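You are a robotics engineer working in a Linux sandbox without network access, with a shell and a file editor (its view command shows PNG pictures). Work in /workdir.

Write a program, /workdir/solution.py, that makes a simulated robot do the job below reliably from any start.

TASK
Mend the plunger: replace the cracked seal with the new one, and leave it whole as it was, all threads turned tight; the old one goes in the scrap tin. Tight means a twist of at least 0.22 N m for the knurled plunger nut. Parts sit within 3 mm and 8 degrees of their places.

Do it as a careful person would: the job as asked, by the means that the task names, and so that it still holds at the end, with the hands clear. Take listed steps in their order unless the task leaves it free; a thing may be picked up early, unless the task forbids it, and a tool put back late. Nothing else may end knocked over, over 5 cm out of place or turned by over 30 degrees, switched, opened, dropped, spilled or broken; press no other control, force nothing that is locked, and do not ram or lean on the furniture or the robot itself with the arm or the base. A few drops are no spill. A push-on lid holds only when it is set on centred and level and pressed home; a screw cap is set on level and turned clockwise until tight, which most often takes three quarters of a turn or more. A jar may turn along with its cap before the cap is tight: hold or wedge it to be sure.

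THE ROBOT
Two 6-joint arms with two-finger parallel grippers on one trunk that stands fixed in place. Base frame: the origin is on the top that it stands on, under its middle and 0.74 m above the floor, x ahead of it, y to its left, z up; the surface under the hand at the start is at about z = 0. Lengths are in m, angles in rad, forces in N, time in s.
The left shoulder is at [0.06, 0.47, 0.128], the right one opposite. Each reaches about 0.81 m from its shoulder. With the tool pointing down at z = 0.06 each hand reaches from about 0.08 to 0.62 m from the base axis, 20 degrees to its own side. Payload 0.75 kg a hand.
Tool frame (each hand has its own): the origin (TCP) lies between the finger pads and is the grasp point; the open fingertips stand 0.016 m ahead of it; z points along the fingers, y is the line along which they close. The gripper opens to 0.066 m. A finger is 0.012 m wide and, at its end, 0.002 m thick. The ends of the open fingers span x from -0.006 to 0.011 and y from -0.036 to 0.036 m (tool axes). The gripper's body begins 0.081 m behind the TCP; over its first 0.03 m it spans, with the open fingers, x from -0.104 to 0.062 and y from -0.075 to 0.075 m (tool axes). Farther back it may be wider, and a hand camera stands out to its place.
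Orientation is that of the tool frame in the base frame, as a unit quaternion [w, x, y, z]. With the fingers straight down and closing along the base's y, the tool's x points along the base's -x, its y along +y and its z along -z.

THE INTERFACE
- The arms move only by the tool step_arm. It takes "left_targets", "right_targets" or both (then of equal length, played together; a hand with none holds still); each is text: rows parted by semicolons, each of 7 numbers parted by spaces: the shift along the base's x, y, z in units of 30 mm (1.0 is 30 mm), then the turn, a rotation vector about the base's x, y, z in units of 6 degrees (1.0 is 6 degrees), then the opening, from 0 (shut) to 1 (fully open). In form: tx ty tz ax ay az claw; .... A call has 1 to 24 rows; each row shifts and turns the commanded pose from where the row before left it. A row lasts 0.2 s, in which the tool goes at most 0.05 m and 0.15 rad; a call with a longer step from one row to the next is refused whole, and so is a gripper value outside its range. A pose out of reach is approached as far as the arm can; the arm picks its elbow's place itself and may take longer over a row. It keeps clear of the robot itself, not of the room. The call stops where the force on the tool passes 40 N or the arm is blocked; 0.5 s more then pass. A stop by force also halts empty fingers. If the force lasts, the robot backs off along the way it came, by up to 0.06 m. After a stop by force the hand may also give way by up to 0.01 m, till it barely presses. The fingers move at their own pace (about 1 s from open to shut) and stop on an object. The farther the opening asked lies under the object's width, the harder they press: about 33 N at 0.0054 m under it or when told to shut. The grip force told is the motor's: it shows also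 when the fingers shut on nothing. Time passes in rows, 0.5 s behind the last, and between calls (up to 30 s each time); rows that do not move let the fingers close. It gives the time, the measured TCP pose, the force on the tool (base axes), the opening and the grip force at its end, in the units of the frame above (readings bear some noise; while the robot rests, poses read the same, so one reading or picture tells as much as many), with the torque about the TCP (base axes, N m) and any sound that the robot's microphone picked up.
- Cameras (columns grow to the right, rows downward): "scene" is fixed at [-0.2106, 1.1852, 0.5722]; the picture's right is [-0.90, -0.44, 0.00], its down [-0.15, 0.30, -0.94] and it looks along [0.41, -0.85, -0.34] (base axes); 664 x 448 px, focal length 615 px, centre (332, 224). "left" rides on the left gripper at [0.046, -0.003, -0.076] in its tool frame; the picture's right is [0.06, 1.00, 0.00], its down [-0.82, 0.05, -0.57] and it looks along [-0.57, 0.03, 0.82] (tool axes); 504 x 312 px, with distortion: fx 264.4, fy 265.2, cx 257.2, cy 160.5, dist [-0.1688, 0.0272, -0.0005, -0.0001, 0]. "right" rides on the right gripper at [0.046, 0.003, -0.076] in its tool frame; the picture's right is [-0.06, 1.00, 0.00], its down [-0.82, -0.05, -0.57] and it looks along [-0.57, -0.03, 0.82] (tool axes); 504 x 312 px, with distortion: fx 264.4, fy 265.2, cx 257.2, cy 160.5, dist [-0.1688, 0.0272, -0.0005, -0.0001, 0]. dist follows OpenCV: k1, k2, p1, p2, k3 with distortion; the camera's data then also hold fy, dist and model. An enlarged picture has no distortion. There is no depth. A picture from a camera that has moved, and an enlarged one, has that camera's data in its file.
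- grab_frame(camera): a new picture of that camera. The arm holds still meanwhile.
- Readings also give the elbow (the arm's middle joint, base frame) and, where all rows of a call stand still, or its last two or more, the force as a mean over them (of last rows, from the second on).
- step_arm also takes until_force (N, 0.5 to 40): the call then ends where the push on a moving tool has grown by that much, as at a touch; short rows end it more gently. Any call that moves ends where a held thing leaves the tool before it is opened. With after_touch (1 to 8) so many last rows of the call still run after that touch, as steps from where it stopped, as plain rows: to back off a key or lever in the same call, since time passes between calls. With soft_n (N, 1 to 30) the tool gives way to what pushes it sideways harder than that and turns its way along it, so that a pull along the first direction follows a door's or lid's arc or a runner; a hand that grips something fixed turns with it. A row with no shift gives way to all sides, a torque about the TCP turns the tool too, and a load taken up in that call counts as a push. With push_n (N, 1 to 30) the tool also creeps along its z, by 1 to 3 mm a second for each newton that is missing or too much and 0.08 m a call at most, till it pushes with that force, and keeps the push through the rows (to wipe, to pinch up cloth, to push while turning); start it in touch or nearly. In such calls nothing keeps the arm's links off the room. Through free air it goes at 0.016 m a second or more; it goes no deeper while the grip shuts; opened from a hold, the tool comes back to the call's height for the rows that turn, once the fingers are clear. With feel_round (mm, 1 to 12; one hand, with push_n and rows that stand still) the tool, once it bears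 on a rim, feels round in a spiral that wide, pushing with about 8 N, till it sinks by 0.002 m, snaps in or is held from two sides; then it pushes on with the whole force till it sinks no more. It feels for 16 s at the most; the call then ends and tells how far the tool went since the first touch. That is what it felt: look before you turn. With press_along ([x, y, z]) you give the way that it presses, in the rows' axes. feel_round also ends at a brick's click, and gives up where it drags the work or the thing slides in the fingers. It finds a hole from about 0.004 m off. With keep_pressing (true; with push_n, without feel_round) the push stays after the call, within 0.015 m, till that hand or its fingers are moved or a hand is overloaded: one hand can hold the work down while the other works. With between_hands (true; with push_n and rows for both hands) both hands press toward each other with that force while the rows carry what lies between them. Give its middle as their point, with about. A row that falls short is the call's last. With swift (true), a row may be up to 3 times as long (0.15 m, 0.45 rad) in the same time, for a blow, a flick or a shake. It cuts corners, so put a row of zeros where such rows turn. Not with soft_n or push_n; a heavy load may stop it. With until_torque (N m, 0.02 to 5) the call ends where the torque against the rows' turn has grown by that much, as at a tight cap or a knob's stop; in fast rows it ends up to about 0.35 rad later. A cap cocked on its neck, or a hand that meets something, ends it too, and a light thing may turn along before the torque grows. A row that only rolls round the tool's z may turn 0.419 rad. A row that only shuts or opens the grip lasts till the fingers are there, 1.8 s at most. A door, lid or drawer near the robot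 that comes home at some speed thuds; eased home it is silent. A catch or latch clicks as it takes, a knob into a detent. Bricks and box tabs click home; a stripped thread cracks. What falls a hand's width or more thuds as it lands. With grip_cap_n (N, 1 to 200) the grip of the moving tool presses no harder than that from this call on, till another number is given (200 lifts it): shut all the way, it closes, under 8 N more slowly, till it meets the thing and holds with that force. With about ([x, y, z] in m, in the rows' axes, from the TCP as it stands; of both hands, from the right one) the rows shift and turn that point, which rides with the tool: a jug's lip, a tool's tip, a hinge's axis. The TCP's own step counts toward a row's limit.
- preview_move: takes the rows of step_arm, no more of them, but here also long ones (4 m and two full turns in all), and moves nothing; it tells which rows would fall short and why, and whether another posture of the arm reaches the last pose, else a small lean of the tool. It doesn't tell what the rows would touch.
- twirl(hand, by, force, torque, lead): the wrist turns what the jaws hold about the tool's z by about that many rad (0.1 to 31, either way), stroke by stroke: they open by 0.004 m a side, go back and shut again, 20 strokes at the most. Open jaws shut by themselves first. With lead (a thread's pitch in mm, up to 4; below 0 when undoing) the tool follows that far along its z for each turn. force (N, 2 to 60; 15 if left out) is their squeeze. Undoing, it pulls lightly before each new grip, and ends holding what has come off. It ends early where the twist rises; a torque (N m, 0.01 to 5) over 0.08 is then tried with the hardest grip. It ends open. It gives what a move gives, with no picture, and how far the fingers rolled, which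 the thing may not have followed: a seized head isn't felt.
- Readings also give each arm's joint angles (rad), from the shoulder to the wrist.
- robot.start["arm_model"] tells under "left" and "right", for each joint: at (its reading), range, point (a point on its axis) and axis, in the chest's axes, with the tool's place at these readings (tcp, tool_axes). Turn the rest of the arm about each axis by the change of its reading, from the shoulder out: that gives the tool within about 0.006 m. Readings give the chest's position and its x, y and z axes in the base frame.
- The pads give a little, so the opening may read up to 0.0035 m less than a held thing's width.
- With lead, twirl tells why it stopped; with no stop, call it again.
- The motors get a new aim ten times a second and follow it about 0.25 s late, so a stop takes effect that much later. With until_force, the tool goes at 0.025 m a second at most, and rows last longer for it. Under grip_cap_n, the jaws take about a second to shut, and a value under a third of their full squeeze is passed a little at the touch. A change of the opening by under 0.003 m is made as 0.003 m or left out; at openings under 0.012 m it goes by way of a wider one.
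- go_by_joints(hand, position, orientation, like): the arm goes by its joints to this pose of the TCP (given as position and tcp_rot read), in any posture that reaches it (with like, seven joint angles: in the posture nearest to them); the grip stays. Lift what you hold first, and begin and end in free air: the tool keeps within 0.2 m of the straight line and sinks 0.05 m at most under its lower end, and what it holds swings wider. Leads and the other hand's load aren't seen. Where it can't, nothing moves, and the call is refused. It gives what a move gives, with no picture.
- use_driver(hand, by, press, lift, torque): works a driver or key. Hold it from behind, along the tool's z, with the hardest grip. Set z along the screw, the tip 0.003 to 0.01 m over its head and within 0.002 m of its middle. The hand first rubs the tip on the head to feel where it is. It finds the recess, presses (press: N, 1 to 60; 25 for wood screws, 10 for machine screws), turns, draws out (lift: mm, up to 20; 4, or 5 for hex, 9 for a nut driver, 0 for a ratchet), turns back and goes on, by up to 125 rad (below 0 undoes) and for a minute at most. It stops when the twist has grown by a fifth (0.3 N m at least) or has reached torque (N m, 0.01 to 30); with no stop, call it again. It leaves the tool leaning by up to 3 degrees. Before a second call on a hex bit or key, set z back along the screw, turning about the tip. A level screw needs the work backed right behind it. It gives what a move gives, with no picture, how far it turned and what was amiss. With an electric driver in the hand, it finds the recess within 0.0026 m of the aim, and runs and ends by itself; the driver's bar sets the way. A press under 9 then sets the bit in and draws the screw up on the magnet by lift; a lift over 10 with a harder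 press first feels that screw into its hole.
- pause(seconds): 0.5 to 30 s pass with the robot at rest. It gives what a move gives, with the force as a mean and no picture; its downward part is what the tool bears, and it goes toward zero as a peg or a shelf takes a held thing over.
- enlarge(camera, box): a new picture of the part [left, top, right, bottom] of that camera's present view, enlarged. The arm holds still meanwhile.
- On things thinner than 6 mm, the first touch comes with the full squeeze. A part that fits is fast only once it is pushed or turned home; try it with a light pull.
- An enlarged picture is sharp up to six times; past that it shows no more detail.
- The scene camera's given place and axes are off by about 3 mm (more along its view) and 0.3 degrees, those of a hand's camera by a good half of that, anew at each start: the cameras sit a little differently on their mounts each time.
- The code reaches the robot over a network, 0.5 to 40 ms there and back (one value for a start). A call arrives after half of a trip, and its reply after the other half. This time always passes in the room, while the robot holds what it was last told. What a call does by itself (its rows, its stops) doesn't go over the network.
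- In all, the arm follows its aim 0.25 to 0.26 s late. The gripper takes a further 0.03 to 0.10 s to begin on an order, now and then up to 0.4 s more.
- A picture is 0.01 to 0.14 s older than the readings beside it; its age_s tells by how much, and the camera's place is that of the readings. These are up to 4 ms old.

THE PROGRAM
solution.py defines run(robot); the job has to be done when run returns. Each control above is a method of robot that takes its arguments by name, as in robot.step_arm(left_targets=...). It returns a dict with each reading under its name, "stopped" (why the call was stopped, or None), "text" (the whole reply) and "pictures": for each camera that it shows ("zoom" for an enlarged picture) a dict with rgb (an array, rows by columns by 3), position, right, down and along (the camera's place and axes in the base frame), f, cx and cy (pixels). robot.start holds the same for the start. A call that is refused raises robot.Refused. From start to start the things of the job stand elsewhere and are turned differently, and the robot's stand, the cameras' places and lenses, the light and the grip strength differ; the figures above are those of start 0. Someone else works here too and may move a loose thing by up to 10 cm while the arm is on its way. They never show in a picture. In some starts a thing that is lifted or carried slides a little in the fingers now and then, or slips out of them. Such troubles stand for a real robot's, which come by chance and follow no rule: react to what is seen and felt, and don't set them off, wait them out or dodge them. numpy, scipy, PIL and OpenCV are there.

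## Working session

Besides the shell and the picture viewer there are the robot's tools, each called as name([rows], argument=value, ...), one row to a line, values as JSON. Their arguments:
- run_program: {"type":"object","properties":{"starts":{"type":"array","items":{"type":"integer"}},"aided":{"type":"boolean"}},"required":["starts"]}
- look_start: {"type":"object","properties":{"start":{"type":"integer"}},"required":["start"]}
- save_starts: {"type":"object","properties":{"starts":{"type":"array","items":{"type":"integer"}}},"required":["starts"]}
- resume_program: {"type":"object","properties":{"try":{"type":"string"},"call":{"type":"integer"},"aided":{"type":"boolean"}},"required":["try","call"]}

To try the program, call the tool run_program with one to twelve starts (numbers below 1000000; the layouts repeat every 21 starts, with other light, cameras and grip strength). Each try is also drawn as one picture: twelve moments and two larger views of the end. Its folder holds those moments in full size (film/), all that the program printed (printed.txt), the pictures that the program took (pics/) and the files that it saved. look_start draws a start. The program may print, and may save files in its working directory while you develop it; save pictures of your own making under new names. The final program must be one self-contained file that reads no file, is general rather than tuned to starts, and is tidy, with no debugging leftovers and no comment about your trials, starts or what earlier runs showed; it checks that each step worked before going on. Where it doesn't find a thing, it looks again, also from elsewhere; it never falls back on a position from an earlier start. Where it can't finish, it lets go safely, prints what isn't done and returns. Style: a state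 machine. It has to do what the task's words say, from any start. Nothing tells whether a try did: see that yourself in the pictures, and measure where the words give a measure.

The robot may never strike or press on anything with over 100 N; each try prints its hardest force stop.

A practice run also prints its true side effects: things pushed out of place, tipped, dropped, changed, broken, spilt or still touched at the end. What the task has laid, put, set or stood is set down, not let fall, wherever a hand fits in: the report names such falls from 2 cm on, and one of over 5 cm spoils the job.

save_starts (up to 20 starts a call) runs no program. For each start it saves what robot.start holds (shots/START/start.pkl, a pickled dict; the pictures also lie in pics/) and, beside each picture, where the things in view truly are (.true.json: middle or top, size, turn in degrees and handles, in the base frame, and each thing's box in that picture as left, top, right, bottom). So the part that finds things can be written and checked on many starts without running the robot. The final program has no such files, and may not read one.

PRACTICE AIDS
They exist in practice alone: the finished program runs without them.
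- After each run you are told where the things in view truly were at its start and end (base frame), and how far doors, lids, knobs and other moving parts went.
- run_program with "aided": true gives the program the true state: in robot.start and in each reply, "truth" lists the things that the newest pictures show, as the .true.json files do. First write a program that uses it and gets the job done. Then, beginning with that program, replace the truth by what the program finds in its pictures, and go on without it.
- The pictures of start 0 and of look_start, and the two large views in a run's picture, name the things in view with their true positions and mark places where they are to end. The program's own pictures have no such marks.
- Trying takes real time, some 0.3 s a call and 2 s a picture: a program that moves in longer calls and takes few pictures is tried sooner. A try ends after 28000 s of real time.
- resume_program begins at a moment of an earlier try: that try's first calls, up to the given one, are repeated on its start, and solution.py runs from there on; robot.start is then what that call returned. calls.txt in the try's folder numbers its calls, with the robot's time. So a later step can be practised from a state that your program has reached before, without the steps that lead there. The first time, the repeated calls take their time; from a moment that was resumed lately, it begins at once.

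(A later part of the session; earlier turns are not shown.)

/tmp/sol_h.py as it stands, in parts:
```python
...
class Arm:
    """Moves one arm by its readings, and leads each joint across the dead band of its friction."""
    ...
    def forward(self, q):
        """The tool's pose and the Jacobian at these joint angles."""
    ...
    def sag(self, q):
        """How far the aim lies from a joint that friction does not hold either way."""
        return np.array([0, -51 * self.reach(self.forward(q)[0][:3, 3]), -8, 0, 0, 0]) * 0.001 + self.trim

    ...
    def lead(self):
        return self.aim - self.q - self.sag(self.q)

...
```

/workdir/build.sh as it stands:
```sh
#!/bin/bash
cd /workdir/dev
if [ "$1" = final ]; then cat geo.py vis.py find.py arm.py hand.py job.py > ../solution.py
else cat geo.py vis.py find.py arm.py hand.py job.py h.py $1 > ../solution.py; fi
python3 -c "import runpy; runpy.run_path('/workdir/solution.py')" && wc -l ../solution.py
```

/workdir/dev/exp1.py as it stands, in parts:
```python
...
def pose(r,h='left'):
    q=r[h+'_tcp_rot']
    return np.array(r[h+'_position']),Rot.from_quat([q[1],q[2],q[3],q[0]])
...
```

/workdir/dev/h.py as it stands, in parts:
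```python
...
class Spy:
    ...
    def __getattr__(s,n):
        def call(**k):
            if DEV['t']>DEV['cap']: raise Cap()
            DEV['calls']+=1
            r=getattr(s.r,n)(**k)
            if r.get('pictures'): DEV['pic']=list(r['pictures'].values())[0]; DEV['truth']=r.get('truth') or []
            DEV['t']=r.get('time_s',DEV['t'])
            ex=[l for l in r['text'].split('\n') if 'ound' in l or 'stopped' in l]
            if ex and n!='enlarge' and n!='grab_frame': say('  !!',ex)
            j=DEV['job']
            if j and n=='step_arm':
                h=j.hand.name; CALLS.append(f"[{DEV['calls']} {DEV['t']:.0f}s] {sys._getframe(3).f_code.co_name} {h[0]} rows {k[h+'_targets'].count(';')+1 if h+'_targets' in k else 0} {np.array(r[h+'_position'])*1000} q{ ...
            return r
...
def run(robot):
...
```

run_program(starts=[180572,506092,281779,829045,43404,968297,297285,456052,598233,832849,951827,73895])

```text
start 180572: the program ran to its end; ended at 498 s after 440 calls; force stops 0; side effects: none; picture: runs/055_start180572/film.png
truly, at the start (base frame, m): plunger stand middle [0.383, 0.099, 0.065], turned -71.0 degrees; seal middle [0.406, 0.372, 0.017], turned 20.0 degrees; brass spacer middle [0.383, 0.099, 0.073], turned -71.0 degrees; seal middle [0.383, 0.099, 0.094], turned -71.0 degrees; brass follower middle [0.383, 0.099, 0.102], turned -71.0 degrees; knurled plunger nut middle [0.383, 0.099, 0.123], turned -71.0 degrees; cracked seal middle [0.383, 0.099, 0.064], turned -71.0 degrees; scrap tin top [0.4, -0.089, 0.004], turned -108.0 degrees; scrap tin middle [0.4, -0.089, 0.018], turned -108.0 degrees; plunger parts board middle [0.335, 0.397, 0.008], turned -90.0 degrees; plunger leaflet middle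 [0.613, 0.12, 0.133], turned -90.0 degrees
truly, at the end (base frame, m): plunger stand middle [0.383, 0.099, 0.065], turned -71.0 degrees; seal middle [0.382, 0.099, 0.064], turned 31.0 degrees; brass spacer middle [0.383, 0.099, 0.073], turned -86.0 degrees; seal middle [0.383, 0.099, 0.094], turned -93.0 degrees; brass follower middle [0.383, 0.099, 0.102], turned -69.0 degrees; knurled plunger nut middle [0.383, 0.099, 0.123], turned 128.0 degrees; cracked seal middle [0.399, -0.091, 0.012], turned -45.0 degrees; scrap tin top [0.4, -0.089, 0.004], turned -108.0 degrees; plunger parts board middle [0.334, 0.397, 0.008], turned -90.0 degrees; brown shorts middle [0.311, -0.482, 0.032], its own corners (two of the hem, then the upper outer ends) [[0.268, -0.443, 0.001], [0.288, -0.55, 0.001], [0.316, -0.561, 0.023], [0.225, -0.45, 0.001]], the middle of its top edge [0.325, -0.562, 0.051], 21% lying open; scrap tin middle [0.4, -0.089, 0.018], turned -108.0 degrees
Done: the new seal is in, the nut is tight and the cracked seal lies in the tin.

start 506092: the program ran to its end; ended at 510 s after 449 calls; force stops 0; side effects: none; picture: runs/055_start506092/film.png
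truly, at the start (base frame, m): plunger stand middle [0.38, 0.04, 0.065], turned -76.0 degrees; seal middle [0.31, 0.233, 0.017], turned 32.0 degrees; brass spacer middle [0.38, 0.04, 0.073], turned -76.0 degrees; seal middle [0.38, 0.04, 0.094], turned -76.0 degrees; brass follower middle [0.38, 0.04, 0.102], turned -76.0 degrees; knurled plunger nut middle [0.38, 0.04, 0.123], turned -76.0 degrees; cracked seal middle [0.38, 0.04, 0.064], turned -76.0 degrees; scrap tin top [0.398, -0.151, 0.004], turned -95.0 degrees; scrap tin middle [0.398, -0.151, 0.018], turned -95.0 degrees; plunger parts board middle [0.333, 0.34, 0.008], turned -90.0 degrees; plunger leaflet middle [0.612, 0.082, 0.133], turned -90.0 degrees
truly, at the end (base frame, m): plunger stand middle [0.38, 0.04, 0.065], turned -76.0 degrees; seal middle [0.38, 0.04, 0.064], turned 52.0 degrees; brass spacer middle [0.38, 0.041, 0.073], turned -98.0 degrees; seal middle [0.38, 0.04, 0.094], turned -92.0 degrees; brass follower middle [0.38, 0.04, 0.102], turned -76.0 degrees; knurled plunger nut middle [0.38, 0.04, 0.123], turned 127.0 degrees; cracked seal middle [0.402, -0.151, 0.012], turned -59.0 degrees; scrap tin top [0.398, -0.151, 0.004], turned -95.0 degrees; plunger parts board middle [0.333, 0.34, 0.008], turned -90.0 degrees; brown shorts middle [0.311, -0.532, 0.032], its own corners (two of the hem, then the upper outer ends) [[0.268, -0.493, 0.001], [0.288, -0.6, 0.001], [0.316, -0.611, 0.023], [0.225, -0.5, 0.001]], the middle of its top edge [0.324, -0.612, 0.051], 21% lying open; scrap tin middle [0.398, -0.151, 0.018], turned -95.0 degrees
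Done: the new seal is in, the nut is tight and the cracked seal lies in the tin.

start 281779: the program ran to its end; ended at 512 s after 432 calls; force stops 0; side effects: none; picture: runs/055_start281779/film.png
truly, at the start (base frame, m): plunger stand middle [0.377, 0.162, 0.065], turned -87.0 degrees; seal middle [0.329, 0.357, 0.017], turned 91.0 degrees; brass spacer middle [0.377, 0.162, 0.073], turned -87.0 degrees; seal middle [0.377, 0.162, 0.094], turned -87.0 degrees; brass follower middle [0.377, 0.162, 0.102], turned -87.0 degrees; knurled plunger nut middle [0.377, 0.162, 0.123], turned -87.0 degrees; cracked seal middle [0.377, 0.162, 0.064], turned -87.0 degrees; scrap tin top [0.353, -0.087, 0.004], turned -92.0 degrees; scrap tin middle [0.353, -0.087, 0.018], turned -92.0 degrees; plunger parts board middle [0.329, 0.4, 0.008], turned -93.0 degrees; plunger leaflet middle [0.613, 0.12, 0.133], turned -90.0 degrees
truly, at the end (base frame, m): plunger stand middle [0.376, 0.161, 0.065], turned -88.0 degrees; seal middle [0.376, 0.162, 0.064], turned 118.0 degrees; seal middle [0.376, 0.162, 0.094], turned -135.0 degrees; brass follower middle [0.376, 0.162, 0.102], turned -104.0 degrees; knurled plunger nut middle [0.376, 0.161, 0.123], turned 56.0 degrees; cracked seal middle [0.354, -0.087, 0.012], turned -63.0 degrees; scrap tin top [0.353, -0.087, 0.004], turned -92.0 degrees; plunger parts board middle [0.329, 0.4, 0.008], turned -93.0 degrees; brown shorts middle [0.311, -0.482, 0.032], its own corners (two of the hem, then the upper outer ends) [[0.268, -0.443, 0.001], [0.288, -0.55, 0.001], [0.316, -0.561, 0.023], [0.225, -0.45, 0.001]], the middle of its top edge [0.325, -0.562, 0.051], 21% lying open; scrap tin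 middle [0.353, -0.087, 0.018], turned -92.0 degrees
Done: the new seal is in, the nut is tight and the cracked seal lies in the tin.

start 829045: the program ran to its end; ended at 483 s after 418 calls; force stops 0; side effects: none; picture: runs/055_start829045/film.png
truly, at the start (base frame, m): plunger stand middle [0.408, 0.081, 0.065], turned -74.0 degrees; seal middle [0.435, 0.417, 0.017], turned -175.0 degrees; brass spacer middle [0.408, 0.081, 0.073], turned -74.0 degrees; seal middle [0.408, 0.081, 0.094], turned -74.0 degrees; brass follower middle [0.408, 0.081, 0.102], turned -74.0 degrees; knurled plunger nut middle [0.408, 0.081, 0.123], turned -74.0 degrees; cracked seal middle [0.408, 0.081, 0.064], turned -74.0 degrees; scrap tin top [0.35, -0.103, 0.004], turned -76.0 degrees; scrap tin middle [0.35, -0.103, 0.018], turned -76.0 degrees; plunger parts board middle [0.329, 0.389, 0.008], turned -91.0 degrees; plunger leaflet middle [0.611, 0.118, 0.133], turned -91.0 degrees
truly, at the end (base frame, m): plunger stand middle [0.408, 0.081, 0.065], turned -74.0 degrees; seal middle [0.407, 0.081, 0.064], turned -154.0 degrees; brass spacer middle [0.408, 0.082, 0.073], turned -89.0 degrees; seal middle [0.408, 0.082, 0.094], turned -89.0 degrees; brass follower middle [0.408, 0.082, 0.102], turned -74.0 degrees; knurled plunger nut middle [0.408, 0.081, 0.123], turned 111.0 degrees; cracked seal middle [0.352, -0.103, 0.012], turned -47.0 degrees; scrap tin top [0.35, -0.103, 0.004], turned -76.0 degrees; plunger parts board middle [0.329, 0.389, 0.008], turned -91.0 degrees; brown shorts middle [0.311, -0.482, 0.032], its own corners (two of the hem, then the upper outer ends) [[0.268, -0.443, 0.001], [0.288, -0.55, 0.001], [0.316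, -0.561, 0.023], [0.225, -0.45, 0.001]], the middle of its top edge [0.325, -0.562, 0.051], 21% lying open; scrap tin middle [0.35, -0.103, 0.018], turned -76.0 degrees
Done: the new seal is in, the nut is tight and the cracked seal lies in the tin.

start 43404: the program ran to its end; ended at 672 s after 595 calls; force stops 3, the hardest at 40 N; side effects: none; picture: runs/055_start43404/film.png
truly, at the start (base frame, m): plunger stand middle [0.394, 0.061, 0.065], turned -102.0 degrees; seal middle [0.383, 0.421, 0.017], turned 71.0 degrees; brass spacer middle [0.394, 0.061, 0.073], turned -102.0 degrees; seal middle [0.394, 0.061, 0.094], turned -102.0 degrees; brass follower middle [0.394, 0.061, 0.102], turned -102.0 degrees; knurled plunger nut middle [0.394, 0.061, 0.123], turned -102.0 degrees; cracked seal middle [0.394, 0.061, 0.064], turned -102.0 degrees; scrap tin top [0.329, -0.133, 0.004], turned -69.0 degrees; scrap tin middle [0.329, -0.133, 0.018], turned -69.0 degrees; plunger parts board middle [0.328, 0.341, 0.008], turned -91.0 degrees; plunger leaflet middle [0.621, 0.075, 0.133], turned -90.0 degrees
truly, at the end (base frame, m): plunger stand middle [0.39, 0.063, 0.065], turned -104.0 degrees; seal middle [0.389, 0.063, 0.064], turned 87.0 degrees; seal middle [0.389, 0.062, 0.094], turned -117.0 degrees; brass follower middle [0.39, 0.062, 0.102], turned -103.0 degrees; knurled plunger nut middle [0.39, 0.063, 0.123], turned -54.0 degrees; cracked seal middle [0.331, -0.136, 0.012], turned -75.0 degrees; scrap tin top [0.329, -0.133, 0.004], turned -69.0 degrees; plunger parts board middle [0.328, 0.341, 0.008], turned -91.0 degrees; brown shorts middle [0.311, -0.532, 0.032], its own corners (two of the hem, then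 the upper outer ends) [[0.268, -0.493, 0.001], [0.288, -0.6, 0.001], [0.316, -0.611, 0.023], [0.225, -0.5, 0.001]], the middle of its top edge [0.325, -0.612, 0.051], 21% lying open; scrap tin middle [0.329, -0.133, 0.018], turned -69.0 degrees
Setback in thread_on: stopped in row 1 (left hand): the force on the tool passed its limit at 40 N (the readings are from after the stop); the commanded pose is now the measured one
Setback in thread_on: stopped in row 1 (left hand): the force on the tool passed its limit at 40 N (the readings are from after the stop); the commanded pose is now the measured one
Setback in thread_on: stopped in row 2 (left hand): the force on the tool passed its limit at 40 N (the readings are from after the stop); the commanded pose is now the measured one
Done: the new seal is in, the nut is tight and the cracked seal lies in the tin.

start 968297: the program ran to its end; ended at 483 s after 409 calls; force stops 0; side effects: none; picture: runs/055_start968297/film.png
truly, at the start (base frame, m): plunger stand middle [0.387, 0.137, 0.065], turned -89.0 degrees; seal middle [0.327, 0.451, 0.017], turned -153.0 degrees; brass spacer middle [0.387, 0.137, 0.073], turned -89.0 degrees; seal middle [0.387, 0.137, 0.094], turned -89.0 degrees; brass follower middle [0.387, 0.137, 0.102], turned -89.0 degrees; knurled plunger nut middle [0.387, 0.137, 0.123], turned -89.0 degrees; cracked seal middle [0.387, 0.137, 0.064], turned -89.0 degrees; scrap tin top [0.359, -0.07, 0.004], turned -111.0 degrees; scrap tin middle [0.359, -0.07, 0.018], turned -111.0 degrees; plunger parts board middle [0.33, 0.394, 0.008], turned -90.0 degrees; plunger leaflet middle [0.613, 0.124, 0.133], turned -91.0 degrees
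truly, at the end (base frame, m): plunger stand middle [0.387, 0.137, 0.065], turned -89.0 degrees; seal middle [0.388, 0.137, 0.064], turned -136.0 degrees; seal middle [0.387, 0.138, 0.094], turned -91.0 degrees; brass follower middle [0.387, 0.138, 0.102], turned -106.0 degrees; knurled plunger nut middle [0.387, 0.137, 0.123], turned -66.0 degrees; cracked seal middle [0.361, -0.071, 0.012], turned -60.0 degrees; scrap tin top [0.359, -0.07, 0.004], turned -111.0 degrees; plunger parts board middle [0.33, 0.394, 0.008], turned -90.0 degrees; brown shorts middle [0.311, -0.482, 0.032], its own corners (two of the hem, then the upper outer ends) [[0.268, -0.443, 0.001], [0.288, -0.55, 0.001], [0.316, -0.561, 0.023], [0.225, -0.45, 0.001]], the middle of its top edge [0.325, -0.562, 0.051], 21% lying open; scrap tin middle [0.359, -0.07, 0.018], turned -111.0 degrees
Done: the new seal is in, the nut is tight and the cracked seal lies in the tin.

start 297285: the program ran to its end; ended at 481 s after 423 calls; force stops 0; side effects: none; picture: runs/055_start297285/film.png
truly, at the start (base frame, m): plunger stand middle [0.407, 0.142, 0.065], turned -100.0 degrees; seal middle [0.432, 0.482, 0.017], turned 159.0 degrees; brass spacer middle [0.407, 0.142, 0.073], turned -100.0 degrees; seal middle [0.407, 0.142, 0.094], turned -100.0 degrees; brass follower middle [0.407, 0.142, 0.102], turned -100.0 degrees; knurled plunger nut middle [0.407, 0.142, 0.123], turned -100.0 degrees; cracked seal middle [0.407, 0.142, 0.064], turned -100.0 degrees; scrap tin top [0.364, -0.084, 0.004], turned -85.0 degrees; scrap tin middle [0.364, -0.084, 0.018], turned -85.0 degrees; plunger parts board middle [0.329, 0.436, 0.008], turned -92.0 degrees; plunger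 leaflet middle [0.613, 0.12, 0.133], turned -90.0 degrees
truly, at the end (base frame, m): plunger stand middle [0.407, 0.142, 0.065], turned -100.0 degrees; seal middle [0.407, 0.142, 0.064], turned -172.0 degrees; brass spacer middle [0.407, 0.142, 0.073], turned -116.0 degrees; seal middle [0.408, 0.141, 0.094], turned -117.0 degrees; brass follower middle [0.408, 0.141, 0.102], turned -117.0 degrees; knurled plunger nut middle [0.407, 0.142, 0.123], turned -179.0 degrees; cracked seal middle [0.361, -0.08, 0.012], turned -75.0 degrees; scrap tin top [0.364, -0.084, 0.004], turned -85.0 degrees; plunger parts board middle [0.329, 0.436, 0.008], turned -92.0 degrees; brown shorts middle [0.311, -0.482, 0.032], its own corners (two of the hem, then the upper outer ends) [[0.268, -0.443, 0.001], [0.288, -0.55, 0.001], [0.316, -0.561, 0.023], [0.225, -0.45, 0.001]], the middle of its top edge [0.325, -0.562, 0.051], 21% lying open; scrap tin middle [0.364, -0.084, 0.018], turned -85.0 degrees
Done: the new seal is in, the nut is tight and the cracked seal lies in the tin.

start 456052: the program ran to its end; ended at 486 s after 397 calls; force stops 0; side effects: none; picture: runs/055_start456052/film.png
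truly, at the start (base frame, m): plunger stand middle [0.377, 0.131, 0.065], turned -109.0 degrees; seal middle [0.325, 0.399, 0.017], turned 32.0 degrees; brass spacer middle [0.377, 0.131, 0.073], turned -109.0 degrees; seal middle [0.377, 0.131, 0.094], turned -109.0 degrees; brass follower middle [0.377, 0.131, 0.102], turned -109.0 degrees; knurled plunger nut middle [0.377, 0.131, 0.123], turned -109.0 degrees; cracked seal middle [0.377, 0.131, 0.064], turned -109.0 degrees; scrap tin top [0.4, -0.066, 0.004], turned -73.0 degrees; scrap tin middle [0.4, -0.066, 0.018], turned -73.0 degrees; plunger parts board middle [0.334, 0.391, 0.008], turned -90.0 degrees; plunger leaflet middle [0.62, 0.125, 0.133], turned -90.0 degrees
truly, at the end (base frame, m): plunger stand middle [0.377, 0.131, 0.065], turned -109.0 degrees; seal middle [0.377, 0.131, 0.064], turned 59.0 degrees; brass spacer middle [0.377, 0.131, 0.073], turned -125.0 degrees; seal middle [0.378, 0.131, 0.094], turned -140.0 degrees; brass follower middle [0.378, 0.131, 0.102], turned -125.0 degrees; knurled plunger nut middle [0.377, 0.131, 0.123], turned -67.0 degrees; cracked seal middle [0.4, -0.063, 0.012], turned -85.0 degrees; scrap tin top [0.4, -0.066, 0.004], turned -73.0 degrees; plunger parts board middle [0.334, 0.391, 0.008], turned -90.0 degrees; brown shorts middle [0.311, -0.482, 0.032], its own corners (two of the hem, then the upper outer ends) [[0.268, -0.443, 0.001], [0.288, -0.55, 0.001], [0.316, -0.561, 0.023], [0.225, -0.45, 0.001]], the middle of its top edge [0.325, -0.562, 0.051], 21% lying open; scrap tin middle [0.4, -0.066, 0.018], turned -73.0 degrees
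Done: the new seal is in, the nut is tight and the cracked seal lies in the tin.

start 598233: the program ran to its end; ended at 508 s after 424 calls; force stops 0; side effects: none; picture: runs/055_start598233/film.png
truly, at the start (base frame, m): plunger stand middle [0.428, 0.156, 0.065], turned -92.0 degrees; seal middle [0.386, 0.415, 0.017], turned -111.0 degrees; brass spacer middle [0.428, 0.156, 0.073], turned -92.0 degrees; seal middle [0.428, 0.156, 0.094], turned -92.0 degrees; brass follower middle [0.428, 0.156, 0.102], turned -92.0 degrees; knurled plunger nut middle [0.428, 0.156, 0.123], turned -92.0 degrees; cracked seal middle [0.428, 0.156, 0.064], turned -92.0 degrees; scrap tin top [0.361, -0.076, 0.004], turned -115.0 degrees; scrap tin middle [0.361, -0.076, 0.018], turned -115.0 degrees; plunger parts board middle [0.329, 0.399, 0.008], turned -93.0 degrees; plunger leaflet middle [0.613, 0.12, 0.133], turned -90.0 degrees
truly, at the end (base frame, m): plunger stand middle [0.428, 0.156, 0.065], turned -92.0 degrees; seal middle [0.428, 0.156, 0.064], turned -82.0 degrees; brass spacer middle [0.428, 0.155, 0.073], turned -114.0 degrees; seal middle [0.428, 0.156, 0.094], turned -111.0 degrees; brass follower middle [0.428, 0.156, 0.102], turned -109.0 degrees; knurled plunger nut middle [0.428, 0.156, 0.123], turned -42.0 degrees; cracked seal middle [0.364, -0.076, 0.012], turned -77.0 degrees; scrap tin top [0.361, -0.076, 0.004], turned -115.0 degrees; plunger parts board middle [0.329, 0.399, 0.008], turned -93.0 degrees; brown shorts middle [0.311, -0.482, 0.032], its own corners (two of the hem, then the upper outer ends) [[0.268, -0.443, 0.001], [0.288, -0.55, 0.001], [0.316, -0.561, 0.023], [0.225, -0.45, 0.001]],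 the middle of its top edge [0.324, -0.562, 0.051], 21% lying open; scrap tin middle [0.361, -0.076, 0.018], turned -115.0 degrees
Done: the new seal is in, the nut is tight and the cracked seal lies in the tin.

start 832849: the program ran to its end; ended at 521 s after 449 calls; force stops 0; side effects: none; picture: runs/055_start832849/film.png
truly, at the start (base frame, m): plunger stand middle [0.394, 0.141, 0.065], turned -86.0 degrees; seal middle [0.322, 0.287, 0.017], turned -2.0 degrees; brass spacer middle [0.394, 0.141, 0.073], turned -86.0 degrees; seal middle [0.394, 0.141, 0.094], turned -86.0 degrees; brass follower middle [0.394, 0.141, 0.102], turned -86.0 degrees; knurled plunger nut middle [0.394, 0.141, 0.123], turned -86.0 degrees; cracked seal middle [0.394, 0.141, 0.064], turned -86.0 degrees; scrap tin top [0.399, -0.036, 0.004], turned -101.0 degrees; scrap tin middle [0.399, -0.036, 0.018], turned -101.0 degrees; plunger parts board middle [0.333, 0.39, 0.008], turned -90.0 degrees; plunger leaflet middle [0.591, 0.029, 0.133], turned -90.0 degrees
truly, at the end (base frame, m): plunger stand middle [0.394, 0.141, 0.065], turned -86.0 degrees; seal middle [0.395, 0.141, 0.064], turned 16.0 degrees; brass spacer middle [0.395, 0.141, 0.073], turned -104.0 degrees; seal middle [0.395, 0.141, 0.094], turned -119.0 degrees; brass follower middle [0.395, 0.141, 0.102], turned -102.0 degrees; knurled plunger nut middle [0.394, 0.141, 0.123], turned 129.0 degrees; cracked seal middle [0.398, -0.034, 0.012], turned -61.0 degrees; scrap tin top [0.399, -0.036, 0.004], turned -101.0 degrees; plunger parts board middle [0.333, 0.39, 0.008], turned -90.0 degrees; brown shorts middle [0.311, -0.482, 0.032], its own corners (two of the hem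, then the upper outer ends) [[0.268, -0.443, 0.001], [0.288, -0.55, 0.001], [0.316, -0.561, 0.023], [0.225, -0.45, 0.001]], the middle of its top edge [0.325, -0.562, 0.051], 21% lying open; scrap tin middle [0.399, -0.036, 0.018], turned -101.0 degrees
Done: the new seal is in, the nut is tight and the cracked seal lies in the tin.

start 951827: the program ran to its end; ended at 527 s after 458 calls; force stops 0; side effects: none; picture: runs/055_start951827/film.png
truly, at the start (base frame, m): plunger stand middle [0.388, 0.065, 0.065], turned -118.0 degrees; seal middle [0.438, 0.37, 0.017], turned 121.0 degrees; brass spacer middle [0.388, 0.065, 0.073], turned -118.0 degrees; seal middle [0.388, 0.065, 0.094], turned -118.0 degrees; brass follower middle [0.388, 0.065, 0.102], turned -118.0 degrees; knurled plunger nut middle [0.388, 0.065, 0.123], turned -118.0 degrees; cracked seal middle [0.388, 0.065, 0.064], turned -118.0 degrees; scrap tin top [0.362, -0.118, 0.004], turned -85.0 degrees; scrap tin middle [0.362, -0.118, 0.018], turned -85.0 degrees; plunger parts board middle [0.333, 0.34, 0.008], turned -90.0 degrees; plunger leaflet middle [0.619, 0.074, 0.133], turned -89.0 degrees
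truly, at the end (base frame, m): plunger stand middle [0.388, 0.065, 0.065], turned -118.0 degrees; seal middle [0.389, 0.065, 0.064], turned 145.0 degrees; brass spacer middle [0.389, 0.065, 0.073], turned -126.0 degrees; seal middle [0.389, 0.065, 0.094], turned -136.0 degrees; brass follower middle [0.388, 0.065, 0.102], turned -120.0 degrees; knurled plunger nut middle [0.388, 0.065, 0.123], turned 54.0 degrees; cracked seal middle [0.364, -0.116, 0.012], turned -94.0 degrees; scrap tin top [0.362, -0.118, 0.004], turned -85.0 degrees; plunger parts board middle [0.333, 0.34, 0.008], turned -90.0 degrees; brown shorts middle [0.311, -0.532, 0.032], its own corners (two of the hem, then the upper outer ends) [[0.268, -0.493, 0.001], [0.288, -0.6, 0.001], [0.316, -0.611, 0.023], [0.225, -0.5, 0.001]], the middle of its top edge [0.325, -0.612, 0.051], 21% lying open; scrap tin middle [0.362, -0.118, 0.018], turned -85.0 degrees
Done: the new seal is in, the nut is tight and the cracked seal lies in the tin.

start 73895: the program ran to its end; ended at 580 s after 486 calls; force stops 0; side effects: none; picture: runs/055_start73895/film.png
truly, at the start (base frame, m): plunger stand middle [0.402, 0.124, 0.065], turned -75.0 degrees; seal middle [0.329, 0.393, 0.017], turned 80.0 degrees; brass spacer middle [0.402, 0.124, 0.073], turned -75.0 degrees; seal middle [0.402, 0.124, 0.094], turned -75.0 degrees; brass follower middle [0.402, 0.124, 0.102], turned -75.0 degrees; knurled plunger nut middle [0.402, 0.124, 0.123], turned -75.0 degrees; cracked seal middle [0.402, 0.124, 0.064], turned -75.0 degrees; scrap tin top [0.399, -0.09, 0.004], turned -58.0 degrees; scrap tin middle [0.399, -0.09, 0.018], turned -58.0 degrees; plunger parts board middle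 [0.334, 0.436, 0.008], turned -90.0 degrees; plunger leaflet middle [0.617, 0.087, 0.133], turned -91.0 degrees
truly, at the end (base frame, m): plunger stand middle [0.402, 0.124, 0.065], turned -75.0 degrees; seal middle [0.402, 0.124, 0.064], turned 93.0 degrees; brass spacer middle [0.402, 0.124, 0.073], turned -90.0 degrees; seal middle [0.402, 0.124, 0.094], turned -91.0 degrees; brass follower middle [0.402, 0.124, 0.102], turned -76.0 degrees; knurled plunger nut middle [0.402, 0.124, 0.123], turned 64.0 degrees; cracked seal middle [0.402, -0.09, 0.012], turned -55.0 degrees; scrap tin top [0.399, -0.09, 0.004], turned -58.0 degrees; plunger parts board middle [0.334, 0.436, 0.008], turned -90.0 degrees; brown shorts middle [0.311, -0.482, 0.032], its own corners (two of the hem, then the upper outer ends) [[0.268, -0.443, 0.001], [0.288, -0.55, 0.001], [0.316, -0.561, 0.023], [0.225, -0.45, 0.001]], the middle of its top edge [0.325, -0.562, 0.051], 21% lying open; scrap tin middle [0.399, -0.09, 0.018], turned -58.0 degrees; filter bowl middle [0.321, 0.485, -0.162], turned -90.0 degrees
Setback in fetch: stopped in row 3 (left hand): the held thing left the tool; the commanded pose is now the measured one
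Setback in fetch: stopped in row 3 (left hand): the held thing left the tool; the commanded pose is now the measured one
Done: the new seal is in, the nut is tight and the cracked seal lies in the tin.
```

```bash
cd /workdir && head -c 1200 runs/055_start43404/calls.txt; echo; grep -n -i "force" runs/055_start43404/calls.txt | cut -c1-200 | head; wc -l runs/055_start43404/calls.txt; ls runs/055_start43404 runs/055_start43404/pics | head -30; python3 -c "print(43404%21, 625713%21)"
```

```text
1 1.8 s go_by_joints
2 3.0 s go_by_joints
3 3.1 s grab_frame
4 6.4 s step_arm
5 6.5 s grab_frame
6 10.8 s step_arm
7 10.9 s grab_frame
8 14.6 s enlarge
9 18.1 s step_arm
10 18.1 s enlarge
11 24.5 s step_arm
12 24.6 s enlarge
13 25.8 s step_arm
14 25.9 s enlarge
15 26.9 s step_arm
16 28.8 s step_arm
17 28.9 s enlarge
18 30.0 s step_arm
19 30.7 s step_arm
20 31.5 s step_arm
21 32.2 s step_arm
22 33.0 s step_arm
23 33.9 s step_arm
24 37.2 s step_arm
25 38.2 s step_arm
26 41.6 s step_arm
27 41.7 s enlarge
28 42.8 s step_arm
29 43.6 s step_arm
30 44.4 s step_arm
31 45.1 s step_arm
32 45.9 s step_arm
33 46.6 s step_arm
34 47.8 s step_arm
35 51.1 s step_arm
36 52.2 s step_arm
37 55.6 s step_arm
38 55.6 s enlarge
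39 56.5 s step_arm
40 57.4 s step_arm
41 58.1 s step_arm
42 58.9 s step_arm
43 59.6 s step_arm
44 60.4 s step_arm
45 61.1 s step_arm
46 62.3 s step_arm
47 65.6 s step_arm
48 66.5 s step_arm
49 69.9 s step_arm
50 69.9 s enlarge
51 70.8 s step_arm
52 71.6 s step_arm
53 72.3 s step_arm
54 73.5 s step_arm
55 77.0 s step_arm
56 77.9 s step_arm
57 81.2 s step_arm
58 81.3 s enlarge
59 82.1 s step_arm
60 82.9 s step_arm
61 83.6 s step_arm
62 84.4 s step_arm
63 85.1 s step_arm
64 85.9 s st
595 runs/055_start43404/calls.txt
runs/055_start43404:
calls.txt
film
film.png
pics
printed.txt
solution.py

runs/055_start43404/pics:
000_left.json
000_left.png
000_right.json
000_right.png
000_scene.json
000_scene.png
003_left.json
003_left.png
006_left.json
006_left.png
008_left.json
008_left.png
009_zoom.json
009_zoom.png
012_zoom.json
012_zoom.png
015_zoom.json
015_zoom.png
017_zoom.json
017_zoom.png
020_zoom.json
18 18
```

```bash
cd /workdir && sed -i "s/gap {r\[h+'_finger_gap'\]\*1000:.1f} trim{j.hand.trim\*1000}/gap {r[h+'_finger_gap']*1000:.1f} T{np.round(r[h+'_wrist_torque'],2).tolist()} trim{j.hand.trim*1000}/" dev/h.py && cat > dev/exp16.py <<'E'

ROWS=[]
_send=Arm.send
def send_(h,aims,*a,**k):
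    try: return _send(h,aims,*a,**k)
    finally:
        ROWS.append(dict(call=DEV['calls'],state=DEV['state'],who=[sys._getframe(i).f_code.co_name for i in range(2,7)],hand=h.name,q=h.q,aim=np.array(aims[-1]),sag=h.sag(h.q),trim=h.trim,J=h.forward(h.q)[1],F=h.reply[h.name+'_contact_force'],T=h.reply[h.name+'_wrist_torque'],stopped=h.reply['stopped'],pos=h.pose[:3,3]))
Arm.send=send_
def experiment(job,state):
    try: job.run(state)
    finally: pickle.dump(ROWS,open('rows.pkl','wb'))
E
./build.sh exp16.py
```

```text
1949 ../solution.py
```

run_program(starts=[43404,625713,18,39], aided=true)

```text
start 43404: the program ran to its end; ended at 575 s after 464 calls; force stops 0; side effects: none; picture: runs/056_start43404/film.png
truly, at the start (base frame, m): plunger stand middle [0.394, 0.061, 0.065], turned -102.0 degrees; seal middle [0.383, 0.421, 0.017], turned 71.0 degrees; brass spacer middle [0.394, 0.061, 0.073], turned -102.0 degrees; seal middle [0.394, 0.061, 0.094], turned -102.0 degrees; brass follower middle [0.394, 0.061, 0.102], turned -102.0 degrees; knurled plunger nut middle [0.394, 0.061, 0.123], turned -102.0 degrees; cracked seal middle [0.394, 0.061, 0.064], turned -102.0 degrees; scrap tin top [0.329, -0.133, 0.004], turned -69.0 degrees; scrap tin middle [0.329, -0.133, 0.018], turned -69.0 degrees; plunger parts board middle [0.328, 0.341, 0.008], turned -91.0 degrees; plunger leaflet middle [0.621, 0.075, 0.133], turned -90.0 degrees
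truly, at the end (base frame, m): plunger stand middle [0.392, 0.061, 0.065], turned -103.0 degrees; seal middle [0.392, 0.061, 0.064], turned 87.0 degrees; brass spacer middle [0.392, 0.06, 0.073], turned -103.0 degrees; seal middle [0.392, 0.06, 0.094], turned -116.0 degrees; brass follower middle [0.392, 0.061, 0.102], turned -119.0 degrees; knurled plunger nut middle [0.392, 0.061, 0.123], turned 46.0 degrees; cracked seal middle [0.329, -0.135, 0.012], turned -169.0 degrees; scrap tin top [0.329, -0.133, 0.004], turned -69.0 degrees; plunger parts board middle [0.328, 0.341, 0.008], turned -91.0 degrees; brown shorts middle [0.311, -0.532, 0.032], its own corners (two of the hem, then the upper outer ends) [[0.268, -0.493, 0.001], [0.288, -0.6, 0.001], [0.316, -0.611, 0.023], [0.225, -0.5, 0.001]], the middle of its top edge [0.325, -0.612, 0.051], 21% lying open; scrap tin middle [0.329, -0.133, 0.018], turned -69.0 degrees
Setback in put_aside: stopped in row 4 (left hand): the held thing left the tool; the commanded pose is now the measured one
Done: the new seal is in, the nut is tight and the cracked seal lies in the tin.
cpu 61 looks 76

start 625713: the program ran to its end; ended at 571 s after 505 calls; force stops 1, the hardest at 40 N; side effects: none; picture: runs/056_start625713/film.png
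truly, at the start (base frame, m): plunger stand middle [0.394, 0.06, 0.065], turned -102.0 degrees; seal middle [0.384, 0.421, 0.017], turned 71.0 degrees; brass spacer middle [0.394, 0.06, 0.073], turned -102.0 degrees; seal middle [0.394, 0.06, 0.094], turned -102.0 degrees; brass follower middle [0.394, 0.06, 0.102], turned -102.0 degrees; knurled plunger nut middle [0.394, 0.06, 0.123], turned -102.0 degrees; cracked seal middle [0.394, 0.06, 0.064], turned -102.0 degrees; scrap tin top [0.329, -0.133, 0.004], turned -69.0 degrees; scrap tin middle [0.329, -0.133, 0.018], turned -69.0 degrees; plunger parts board middle [0.328, 0.341, 0.008], turned -91.0 degrees; plunger leaflet middle [0.621, 0.075, 0.133], turned -90.0 degrees
truly, at the end (base frame, m): plunger stand middle [0.39, 0.061, 0.065], turned -104.0 degrees; seal middle [0.39, 0.062, 0.064], turned 84.0 degrees; brass spacer middle [0.39, 0.061, 0.073], turned -119.0 degrees; seal middle [0.39, 0.061, 0.094], turned -121.0 degrees; brass follower middle [0.391, 0.061, 0.102], turned -106.0 degrees; knurled plunger nut middle [0.39, 0.061, 0.123], turned 46.0 degrees; cracked seal middle [0.329, -0.134, 0.012], turned -76.0 degrees; scrap tin top [0.329, -0.133, 0.004], turned -69.0 degrees; plunger parts board middle [0.328, 0.341, 0.008], turned -91.0 degrees; brown shorts middle [0.311, -0.532, 0.032], its own corners (two of the hem, then the upper outer ends) [[0.268, -0.493, 0.001], [0.288, -0.6, 0.001], [0.316, -0.611, 0.023], [0.225, -0.5, 0.001]], the middle of its top edge [0.324, -0.612, 0.051], 21% lying open; scrap tin middle [0.329, -0.133, 0.018], turned -69.0 degrees
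Setback in thread_on: stopped in row 1 (left hand): the force on the tool passed its limit at 40 N (the readings are from after the stop); the commanded pose is now the measured one
Done: the new seal is in, the nut is tight and the cracked seal lies in the tin.
cpu 42 looks 78

start 18: the program ran to its end; ended at 513 s after 430 calls; force stops 0; side effects: none; picture: runs/056_start18/film.png
truly, at the start (base frame, m): plunger stand middle [0.394, 0.06, 0.065], turned -102.0 degrees; seal middle [0.384, 0.421, 0.017], turned 71.0 degrees; brass spacer middle [0.394, 0.06, 0.073], turned -102.0 degrees; seal middle [0.394, 0.06, 0.094], turned -102.0 degrees; brass follower middle [0.394, 0.06, 0.102], turned -102.0 degrees; knurled plunger nut middle [0.394, 0.06, 0.123], turned -102.0 degrees; cracked seal middle [0.394, 0.06, 0.064], turned -102.0 degrees; scrap tin top [0.329, -0.133, 0.004], turned -69.0 degrees; scrap tin middle [0.329, -0.133, 0.018], turned -69.0 degrees; plunger parts board middle [0.328, 0.341, 0.008], turned -91.0 degrees; plunger leaflet middle [0.621, 0.075, 0.133], turned -90.0 degrees
truly, at the end (base frame, m): plunger stand middle [0.394, 0.06, 0.065], turned -102.0 degrees; seal middle [0.394, 0.06, 0.064], turned 86.0 degrees; brass spacer middle [0.394, 0.061, 0.073], turned -119.0 degrees; seal middle [0.394, 0.061, 0.094], turned -117.0 degrees; brass follower middle [0.394, 0.06, 0.102], turned -101.0 degrees; knurled plunger nut middle [0.394, 0.06, 0.123], turned 51.0 degrees; cracked seal middle [0.328, -0.134, 0.012], turned -79.0 degrees; scrap tin top [0.329, -0.133, 0.004], turned -69.0 degrees; plunger parts board middle [0.328, 0.341, 0.008], turned -91.0 degrees; brown shorts middle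 [0.311, -0.532, 0.032], its own corners (two of the hem, then the upper outer ends) [[0.268, -0.493, 0.001], [0.288, -0.6, 0.001], [0.316, -0.611, 0.023], [0.225, -0.5, 0.001]], the middle of its top edge [0.324, -0.612, 0.051], 21% lying open; scrap tin middle [0.329, -0.133, 0.018], turned -69.0 degrees
Done: the new seal is in, the nut is tight and the cracked seal lies in the tin.
cpu 44 looks 68

start 39: the program ran to its end; ended at 556 s after 490 calls; force stops 1, the hardest at 40 N; side effects: none; picture: runs/056_start39/film.png
truly, at the start (base frame, m): plunger stand middle [0.394, 0.06, 0.065], turned -102.0 degrees; seal middle [0.384, 0.421, 0.017], turned 71.0 degrees; brass spacer middle [0.394, 0.06, 0.073], turned -102.0 degrees; seal middle [0.394, 0.06, 0.094], turned -102.0 degrees; brass follower middle [0.394, 0.06, 0.102], turned -102.0 degrees; knurled plunger nut middle [0.394, 0.06, 0.123], turned -102.0 degrees; cracked seal middle [0.394, 0.06, 0.064], turned -102.0 degrees; scrap tin top [0.329, -0.133, 0.004], turned -69.0 degrees; scrap tin middle [0.329, -0.133, 0.018], turned -69.0 degrees; plunger parts board middle [0.328, 0.341, 0.008], turned -91.0 degrees; plunger leaflet middle [0.621, 0.075, 0.133], turned -90.0 degrees
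truly, at the end (base frame, m): plunger stand middle [0.392, 0.06, 0.065], turned -104.0 degrees; seal middle [0.392, 0.06, 0.064], turned 83.0 degrees; brass spacer middle [0.392, 0.06, 0.073], turned -118.0 degrees; seal middle [0.391, 0.06, 0.094], turned -106.0 degrees; brass follower middle [0.391, 0.06, 0.102], turned -121.0 degrees; knurled plunger nut middle [0.392, 0.06, 0.123], turned -76.0 degrees; cracked seal middle [0.329, -0.132, 0.012], turned -74.0 degrees; scrap tin top [0.329, -0.133, 0.004], turned -69.0 degrees; plunger parts board middle [0.328, 0.341, 0.008], turned -91.0 degrees; brown shorts middle [0.311, -0.532, 0.032], its own corners (two of the hem, then the upper outer ends) [[0.268, -0.493, 0.001], [0.288, -0.6, 0.001], [0.316, -0.611, 0.023], [0.225, -0.5, 0.001]], the middle of its top edge [0.324, -0.612, 0.051], 21% lying open; scrap tin middle [0.329, -0.133, 0.018], turned -69.0 degrees
Setback in tighten: something is in the way of the fingers
Done: the new seal is in, the nut is tight and the cracked seal lies in the tin.
cpu 44 looks 75
```

```bash
cd /workdir && cat > /tmp/kp.py <<'E'
import pickle,glob,numpy as np
np.set_printoptions(precision=1,suppress=True,linewidth=200)
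for d in sorted(glob.glob('/workdir/runs/056*')):
    R=[r for r in pickle.load(open(d+'/rows.pkl','rb')) if r['hand']=='left' and not r['stopped']]
    tau=np.array([-r['J'].T@np.r_[r['F'],r['T']] for r in R]); lead=np.array([r['aim']-r['q']-r['sag'] for r in R])
    print(d, 'kp',[ (round(float(np.polyfit(lead[:,j],tau[:,j],1)[0]),1), round(float(np.polyfit(lead[:,j],tau[:,j],1)[1]),2), round(float(np.corrcoef(lead[:,j],tau[:,j])[0,1]),2)) for j in range(6)])
    R=pickle.load(open(d+'/rows.pkl','rb'))
    for r in R:
        if r['stopped'] and 'force' in r['stopped'] or 'start_nut' in r['who'] and 'settle' not in r['who']:
            print('  ',r['call'],r['who'][1:4],r['pos']*1000,np.round(r['q'],3).tolist(),'lead',(r['aim']-r['q']-r['sag'])*1000,np.array(r['F']),round(float(np.linalg.norm(r['F']))),'STOP' if r['stopped'] else '')
    big=[(r['call'],r['state'],r['who'][2],round(float(np.linalg.norm(r['F'])))) for r in R if np.linalg.norm(r['F'])>32]
    print('  big',big)
E
python3 /tmp/kp.py; grep -n -B14 -A6 "SETBACK" runs/056_start39/out.txt | cut -c1-170
```

```text
/workdir/runs/056_start18 kp [(23.3, -0.04, 0.15), (48.5, 0.08, 0.31), (194.7, 0.12, 0.39), (14.8, -0.06, 0.28), (-5.7, 0.37, -0.01), (6.3, -0.0, 0.67)]
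   274 ['g', 'start_nut', 'g'] [392.7  60.  151.5] [0.892, 0.581, 0.974, -0.007, 1.518, 2.793] lead [  1.2  20.  -11.    1.8   3.5   5.1] [-3.4  3.6 -3.3] 6 
   283 ['move', 'go', 'start_nut'] [393.1  61.8 145.9] [0.897, 0.733, 0.726, -0.028, 1.765, 2.796] lead [ 3.  25.  -2.5 -4.  -2.7 -3. ] [ 16.2 -19.1  17.4] 30 
   284 ['g', 'start_nut', 'g'] [392.9  59.8 144.8] [0.901, 0.742, 0.714, -0.033, 1.768, -2.789] lead [ -1.   16.1   9.5   1.   -5.7 -10.5] [ 5.1 -6.7  5.9] 10 
   285 ['move', 'go', 'start_nut'] [393.4  60.2 144.1] [0.878, 0.73, 0.738, 0.026, 1.745, -2.81] lead [ -5.6 -16.7  18.6  11.5 -10.7  -1.1] [ 20.1 -26.5   8.1] 34 
  big [(205, 'thread_on', 'go', 35), (221, 'thread_on', 'reach_for', 32), (247, 'thread_on', 'settle', 33), (253, 'thread_on', 'go', 33), (285, 'thread_on', 'go', 34), (287, 'thread_on', 'rel_', 33)]
/workdir/runs/056_start39 kp [(21.1, -0.04, 0.16), (40.9, 0.33, 0.28), (54.2, 0.57, 0.18), (11.7, -0.03, 0.26), (30.9, 0.38, 0.11), (5.2, -0.01, 0.6)]
   302 ['g', 'start_nut', 'g'] [391.   60.7 147.8] [0.89, 0.595, 0.963, 0.002, 1.539, 2.791] lead [-2.8 16.1  1.   8.4  1.5  4.3] [ 4.  -3.6  5.1] 7 
   311 ['move', 'go', 'start_nut'] [393.2  62.  145.7] [0.897, 0.696, 0.789, -0.028, 1.707, 2.784] lead [  2.6 -10.    1.4  -2.6  -1.   -1. ] [ 20.  -25.    8.1] 33 
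   312 ['g', 'start_nut', 'g'] [394.9  57.9 145.2] [0.897, 0.693, 0.798, -0.026, 1.679, 0.08] lead [    2.6    -6.8    -7.6    -4.6    27.  -2881. ] [-9.3 13.9 -7.9] 18 STOP
   313 ['move', 'go', 'start_nut'] [394.4  59.3 145.8] [0.888, 0.548, 1.052, -0.003, 1.428, 0.079] lead [ -2.7 -17.3  30.8   3.7 -17.   -8.8] [ 19.2 -23.8   1.8] 31 
  big [(177, 'thread_on', 'settle_', 32), (212, 'thread_on', 'reach_for', 34), (213, 'thread_on', 'reach_for', 34), (214, 'thread_on', 'settle_', 33), (226, 'fetch', 'fetch', 34), (255, 'thread_on', 'travel', 33), (257, 'fetch', 'fetch', 33), (305, 'thread_on', 'settle_', 33), (311, 'thread_on', 'go', 33), (323, 'recover', 'face_ahead', 33)]
/workdir/runs/056_start43404 kp [(27.9, 0.0, 0.2), (25.6, -0.07, 0.19), (178.5, 0.07, 0.42), (16.5, -0.0, 0.32), (-29.1, 0.36, -0.07), (5.2, -0.01, 0.62)]
   296 ['g', 'start_nut', 'g'] [393.1  59.3 151.6] [0.895, 0.604, 0.934, -0.016, 1.557, 2.786] lead [ 1.  13.2  7.   1.5 -4.5  8.2] [ 2.1 -2.5  3.1] 5 
   301 ['move', 'go', 'start_nut'] [392.9  61.5 146.3] [0.897, 0.735, 0.721, -0.028, 1.768, 2.794] lead [  1.1 -19.3  13.7  -1.3  -9.1  -3. ] [ 19.4 -24.3   9.7] 33 
   302 ['g', 'start_nut', 'g'] [392.3  60.1 147.5] [0.899, 0.73, 0.726, -0.024, 1.759, -2.789] lead [ -0.9 -14.3   8.7  -5.3  -0.1 -14.8] [-10.   14.5 -17.4] 25 
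   303 ['move', 'go', 'start_nut'] [392.9  60.7 146.9] [0.876, 0.721, 0.744, 0.031, 1.744, -2.801] lead [ -1.8  -5.2  20.9  10.6 -10.5  -6.8] [ 17.8 -21.   13.2] 31 
  big [(200, 'thread_on', 'travel', 33), (202, 'thread_on', 'reach_for', 36), (203, 'thread_on', 'settle', 34), (218, 'thread_on', 'go', 34), (222, 'thread_on', 'travel', 32), (264, 'thread_on', 'reach_for', 34), (301, 'thread_on', 'go', 33), (367, 'tighten', 'pull_tight', 35), (395, 'tighten', 'pull_tight', 33)]
/workdir/runs/056_start625713 kp [(48.9, -0.01, 0.32), (41.8, 0.08, 0.29), (75.1, 0.65, 0.22), (14.2, -0.01, 0.26), (32.1, 0.43, 0.11), (5.5, -0.0, 0.61)]
   285 ['g', 'start_nut', 'g'] [393.6  59.1 152.7] [0.888, 0.66, 0.831, 0.002, 1.655, 2.784] lead [ 1.8 20.  -3.   1.2 -7.5 11.6] [-16.6  20.9  -8.7] 28 
   287 ['move', 'reach_for', 'start_nut'] [391.9  64.1 149. ] [0.89, 0.637, 0.883, -0.01, 1.628, 2.789] lead [ -0.2 -28.4  17.3   0.8 -11.1  -2. ] [ 19.2 -22.5   4.4] 30 
   294 ['move', 'go', 'start_nut'] [390.4  64.  146.7] [0.888, 0.616, 0.929, -0.002, 1.588, 2.787] lead [-1.  -9.6  0.1 -0.5  3.2 -0. ] [ 6.9 -9.8 -1.2] 12 
   295 ['g', 'start_nut', 'g'] [390.3  66.4 148.1] [0.885, 0.607, 0.939, 0.0, 1.587, -2.793] lead [  2.   -0.7  -9.9  -2.5   4.2 -11.4] [-2.6  3.4 -6.5] 8 
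   296 ['move', 'go', 'start_nut'] [390.6  65.5 147.2] [0.888, 0.604, 0.949, -0.005, 1.573, -2.787] lead [ 7.1 38.6  5.6 -0.7 -6.1  2.2] [ 3.2 -0.9 14.1] 14 
   298 ['move', 'go', 'start_nut'] [389.4  65.1 147.5] [0.888, 0.609, 0.937, -0.002, 1.588, -2.784] lead [  5.4  37.3 -18.5   6.2   8.3  -0.8] [-13.7  19.4  -6. ] 24 
   299 ['g', 'start_nut', 'g'] [388.4  60.8 147.5] [0.892, 0.62, 0.92, 0.007, 1.592, 2.787] lead [ 1.4 26.4 -1.5 -2.8  4.3  8.6] [ 6.  -8.8  9.3] 14 
   300 ['move', 'lift', 'nut_comes_off'] [387.   61.7 161.2] [0.894, 0.62, 0.874, 0.005, 1.641, 2.791] lead [-0.6 21.7 -5.6 -0.8 -2.1 -1. ] [-14.9  20.   -9.4] 27 
   302 ['move', 'lift', 'nut_comes_off'] [385.9  63.1 167.3] [0.894, 0.62, 0.853, 0.005, 1.669, 2.791] lead [ -0.6  24.1 -21.9  -0.8   9.   -1. ] [-13.7  17.1  -9.7] 24 
   313 ['g', 'start_nut', 'g'] [393.1  61.9 149.7] [0.883, 0.658, 0.843, 0.009, 1.655, 2.782] lead [ 1.8 13.  -4.   2.5 -6.5 13.6] [-10.5  13.2  -4.1] 17 
   316 ['settle', 'settle_', 'reach_for'] [392.6  62.2 145.3] [0.887, 0.642, 0.887, -0.002, 1.616, 2.787] lead [  1.8 -26.7   2.   -2.   13.4  -2. ] [ 6.  -6.8  3.7] 10 STOP
   348 ['g', 'start_nut', 'g'] [395.3  58.2 151.1] [0.89, 0.609, 0.925, -0.009, 1.553, 2.791] lead [ 0.2 18.1 -4.   0.4  1.5 12. ] [-6.5  7.9 -2.6] 11 
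   357 ['move', 'go', 'start_nut'] [392.4  63.5 145.5] [0.892, 0.686, 0.81, -0.017, 1.696, 2.791] lead [ -0.8 -20.8  16.9   1.6 -11.2   3. ] [ 19.1 -23.8   7.6] 31 
   358 ['g', 'start_nut', 'g'] [388.8  62.  145.2] [0.895, 0.679, 0.822, -0.009, 1.689, -2.796] lead [ -3.8 -13.9   4.9  -6.4  -4.2  -1. ] [ 4.4 -7.8 -5.7] 11 
   359 ['move', 'go', 'start_nut'] [389.1  61.9 144.6] [0.883, 0.679, 0.826, 0.023, 1.686, -2.813] lead [ -4.5  26.3  18.7   1.4 -18.7   1.6] [  9.5 -11.7  20.5] 25 
  big [(180, 'thread_on', 'settle_', 32), (197, 'thread_on', 'travel', 32), (200, 'thread_on', 'settle_', 33), (232, 'thread_on', 'settle_', 33), (315, 'thread_on', 'settle', 33), (319, 'recover', 'face_ahead', 32), (418, 'tighten', 'pull_tight', 33), (419, 'tighten', 'pull_tight', 33)]
178-[301 354s]    sight True s0.74/390 [390.9  62.7] rise 0.6 [-0.   1.3  0. ] foot [  0.   -0.1 134. ]  stand[394, 61, 65] er nut[392, 62, 140]t1/142.0
179-[302 356s]    roll 2.79 T -0.03 [391.   60.7 148.4]
180-[303 356s]    hold True [ 1.5  0.2 17.9] p-4.7 s0.96/129 gap 0.0322
181-[303 356s]    sight True s0.79/349 [393.   61.5] rise -0.2 [-0.1  1.   0. ] foot [ -0.9  -2.4 129.3]  stand[394, 61, 65] er nut[392, 60, 137]t5/-57.0
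182-[310 361s]    settle [1.7 0.7 2.8] -> [-0.3 -0.7  0.5] 7
183-[312 366s]   !! ['stopped in row 11 (left hand): the force on the tool passed its limit at 40 N (the readings are from after the stop); the commanded pose is now the 
184-[312 366s]    roll 0.08 T -0.08 [394.9  57.9 145. ]
185-[314 368s]    hold True [ 4.   0.2 17.9] p-8.6 s0.90/129 gap 0.0322
186-[314 368s]    sight True s0.85/381 [392.8  60.6] rise -0.2 [-0.3  0.4  0. ] foot [  0.1   0.4 126.8]  stand[394, 61, 65] er nut[394, 61, 134]
187-[314 368s]    start_nut True [  0.1   0.4 126.8]
188-[314 368s]    release nut [393.1  60.8 126.4] t2/-47 lead [ -2.7 -17.3  30.8   3.7 -17.   -8.8]
189-[315 369s] TIGHTEN nut
190-[318 372s]    sight True s0.87/405 [394.2  60.5] rise 0.7 [-0.4  0.3  0. ]  stand[394, 61, 65]
191-[318 372s]    on_rod nut True [  0.1  -0.5 128.1] s0.92/163
192:[319 372s] SETBACK Setback('something is in the way of the fingers')
193-[319 372s] RECOVER nut
194-[327 385s]    sight True s0.87/380 [392.8  60.4] rise -0.2 [0.  0.1 0.1]  stand[394, 61, 65]
195-[327 385s]    on_rod nut True [ -0.1   0.5 127.9] s0.94/147
196-[327 385s] TIGHTEN nut
197-[329 386s]    sight True s0.87/397 [392.7  60.5] rise 0.1 [0.2 0.  0.1]  stand[394, 61, 65]
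198-[332 389s]    sight True s0.84/424 [393.9  60.2] rise 0.6 [0.  0.2 0.1]  stand[394, 61, 65]
```

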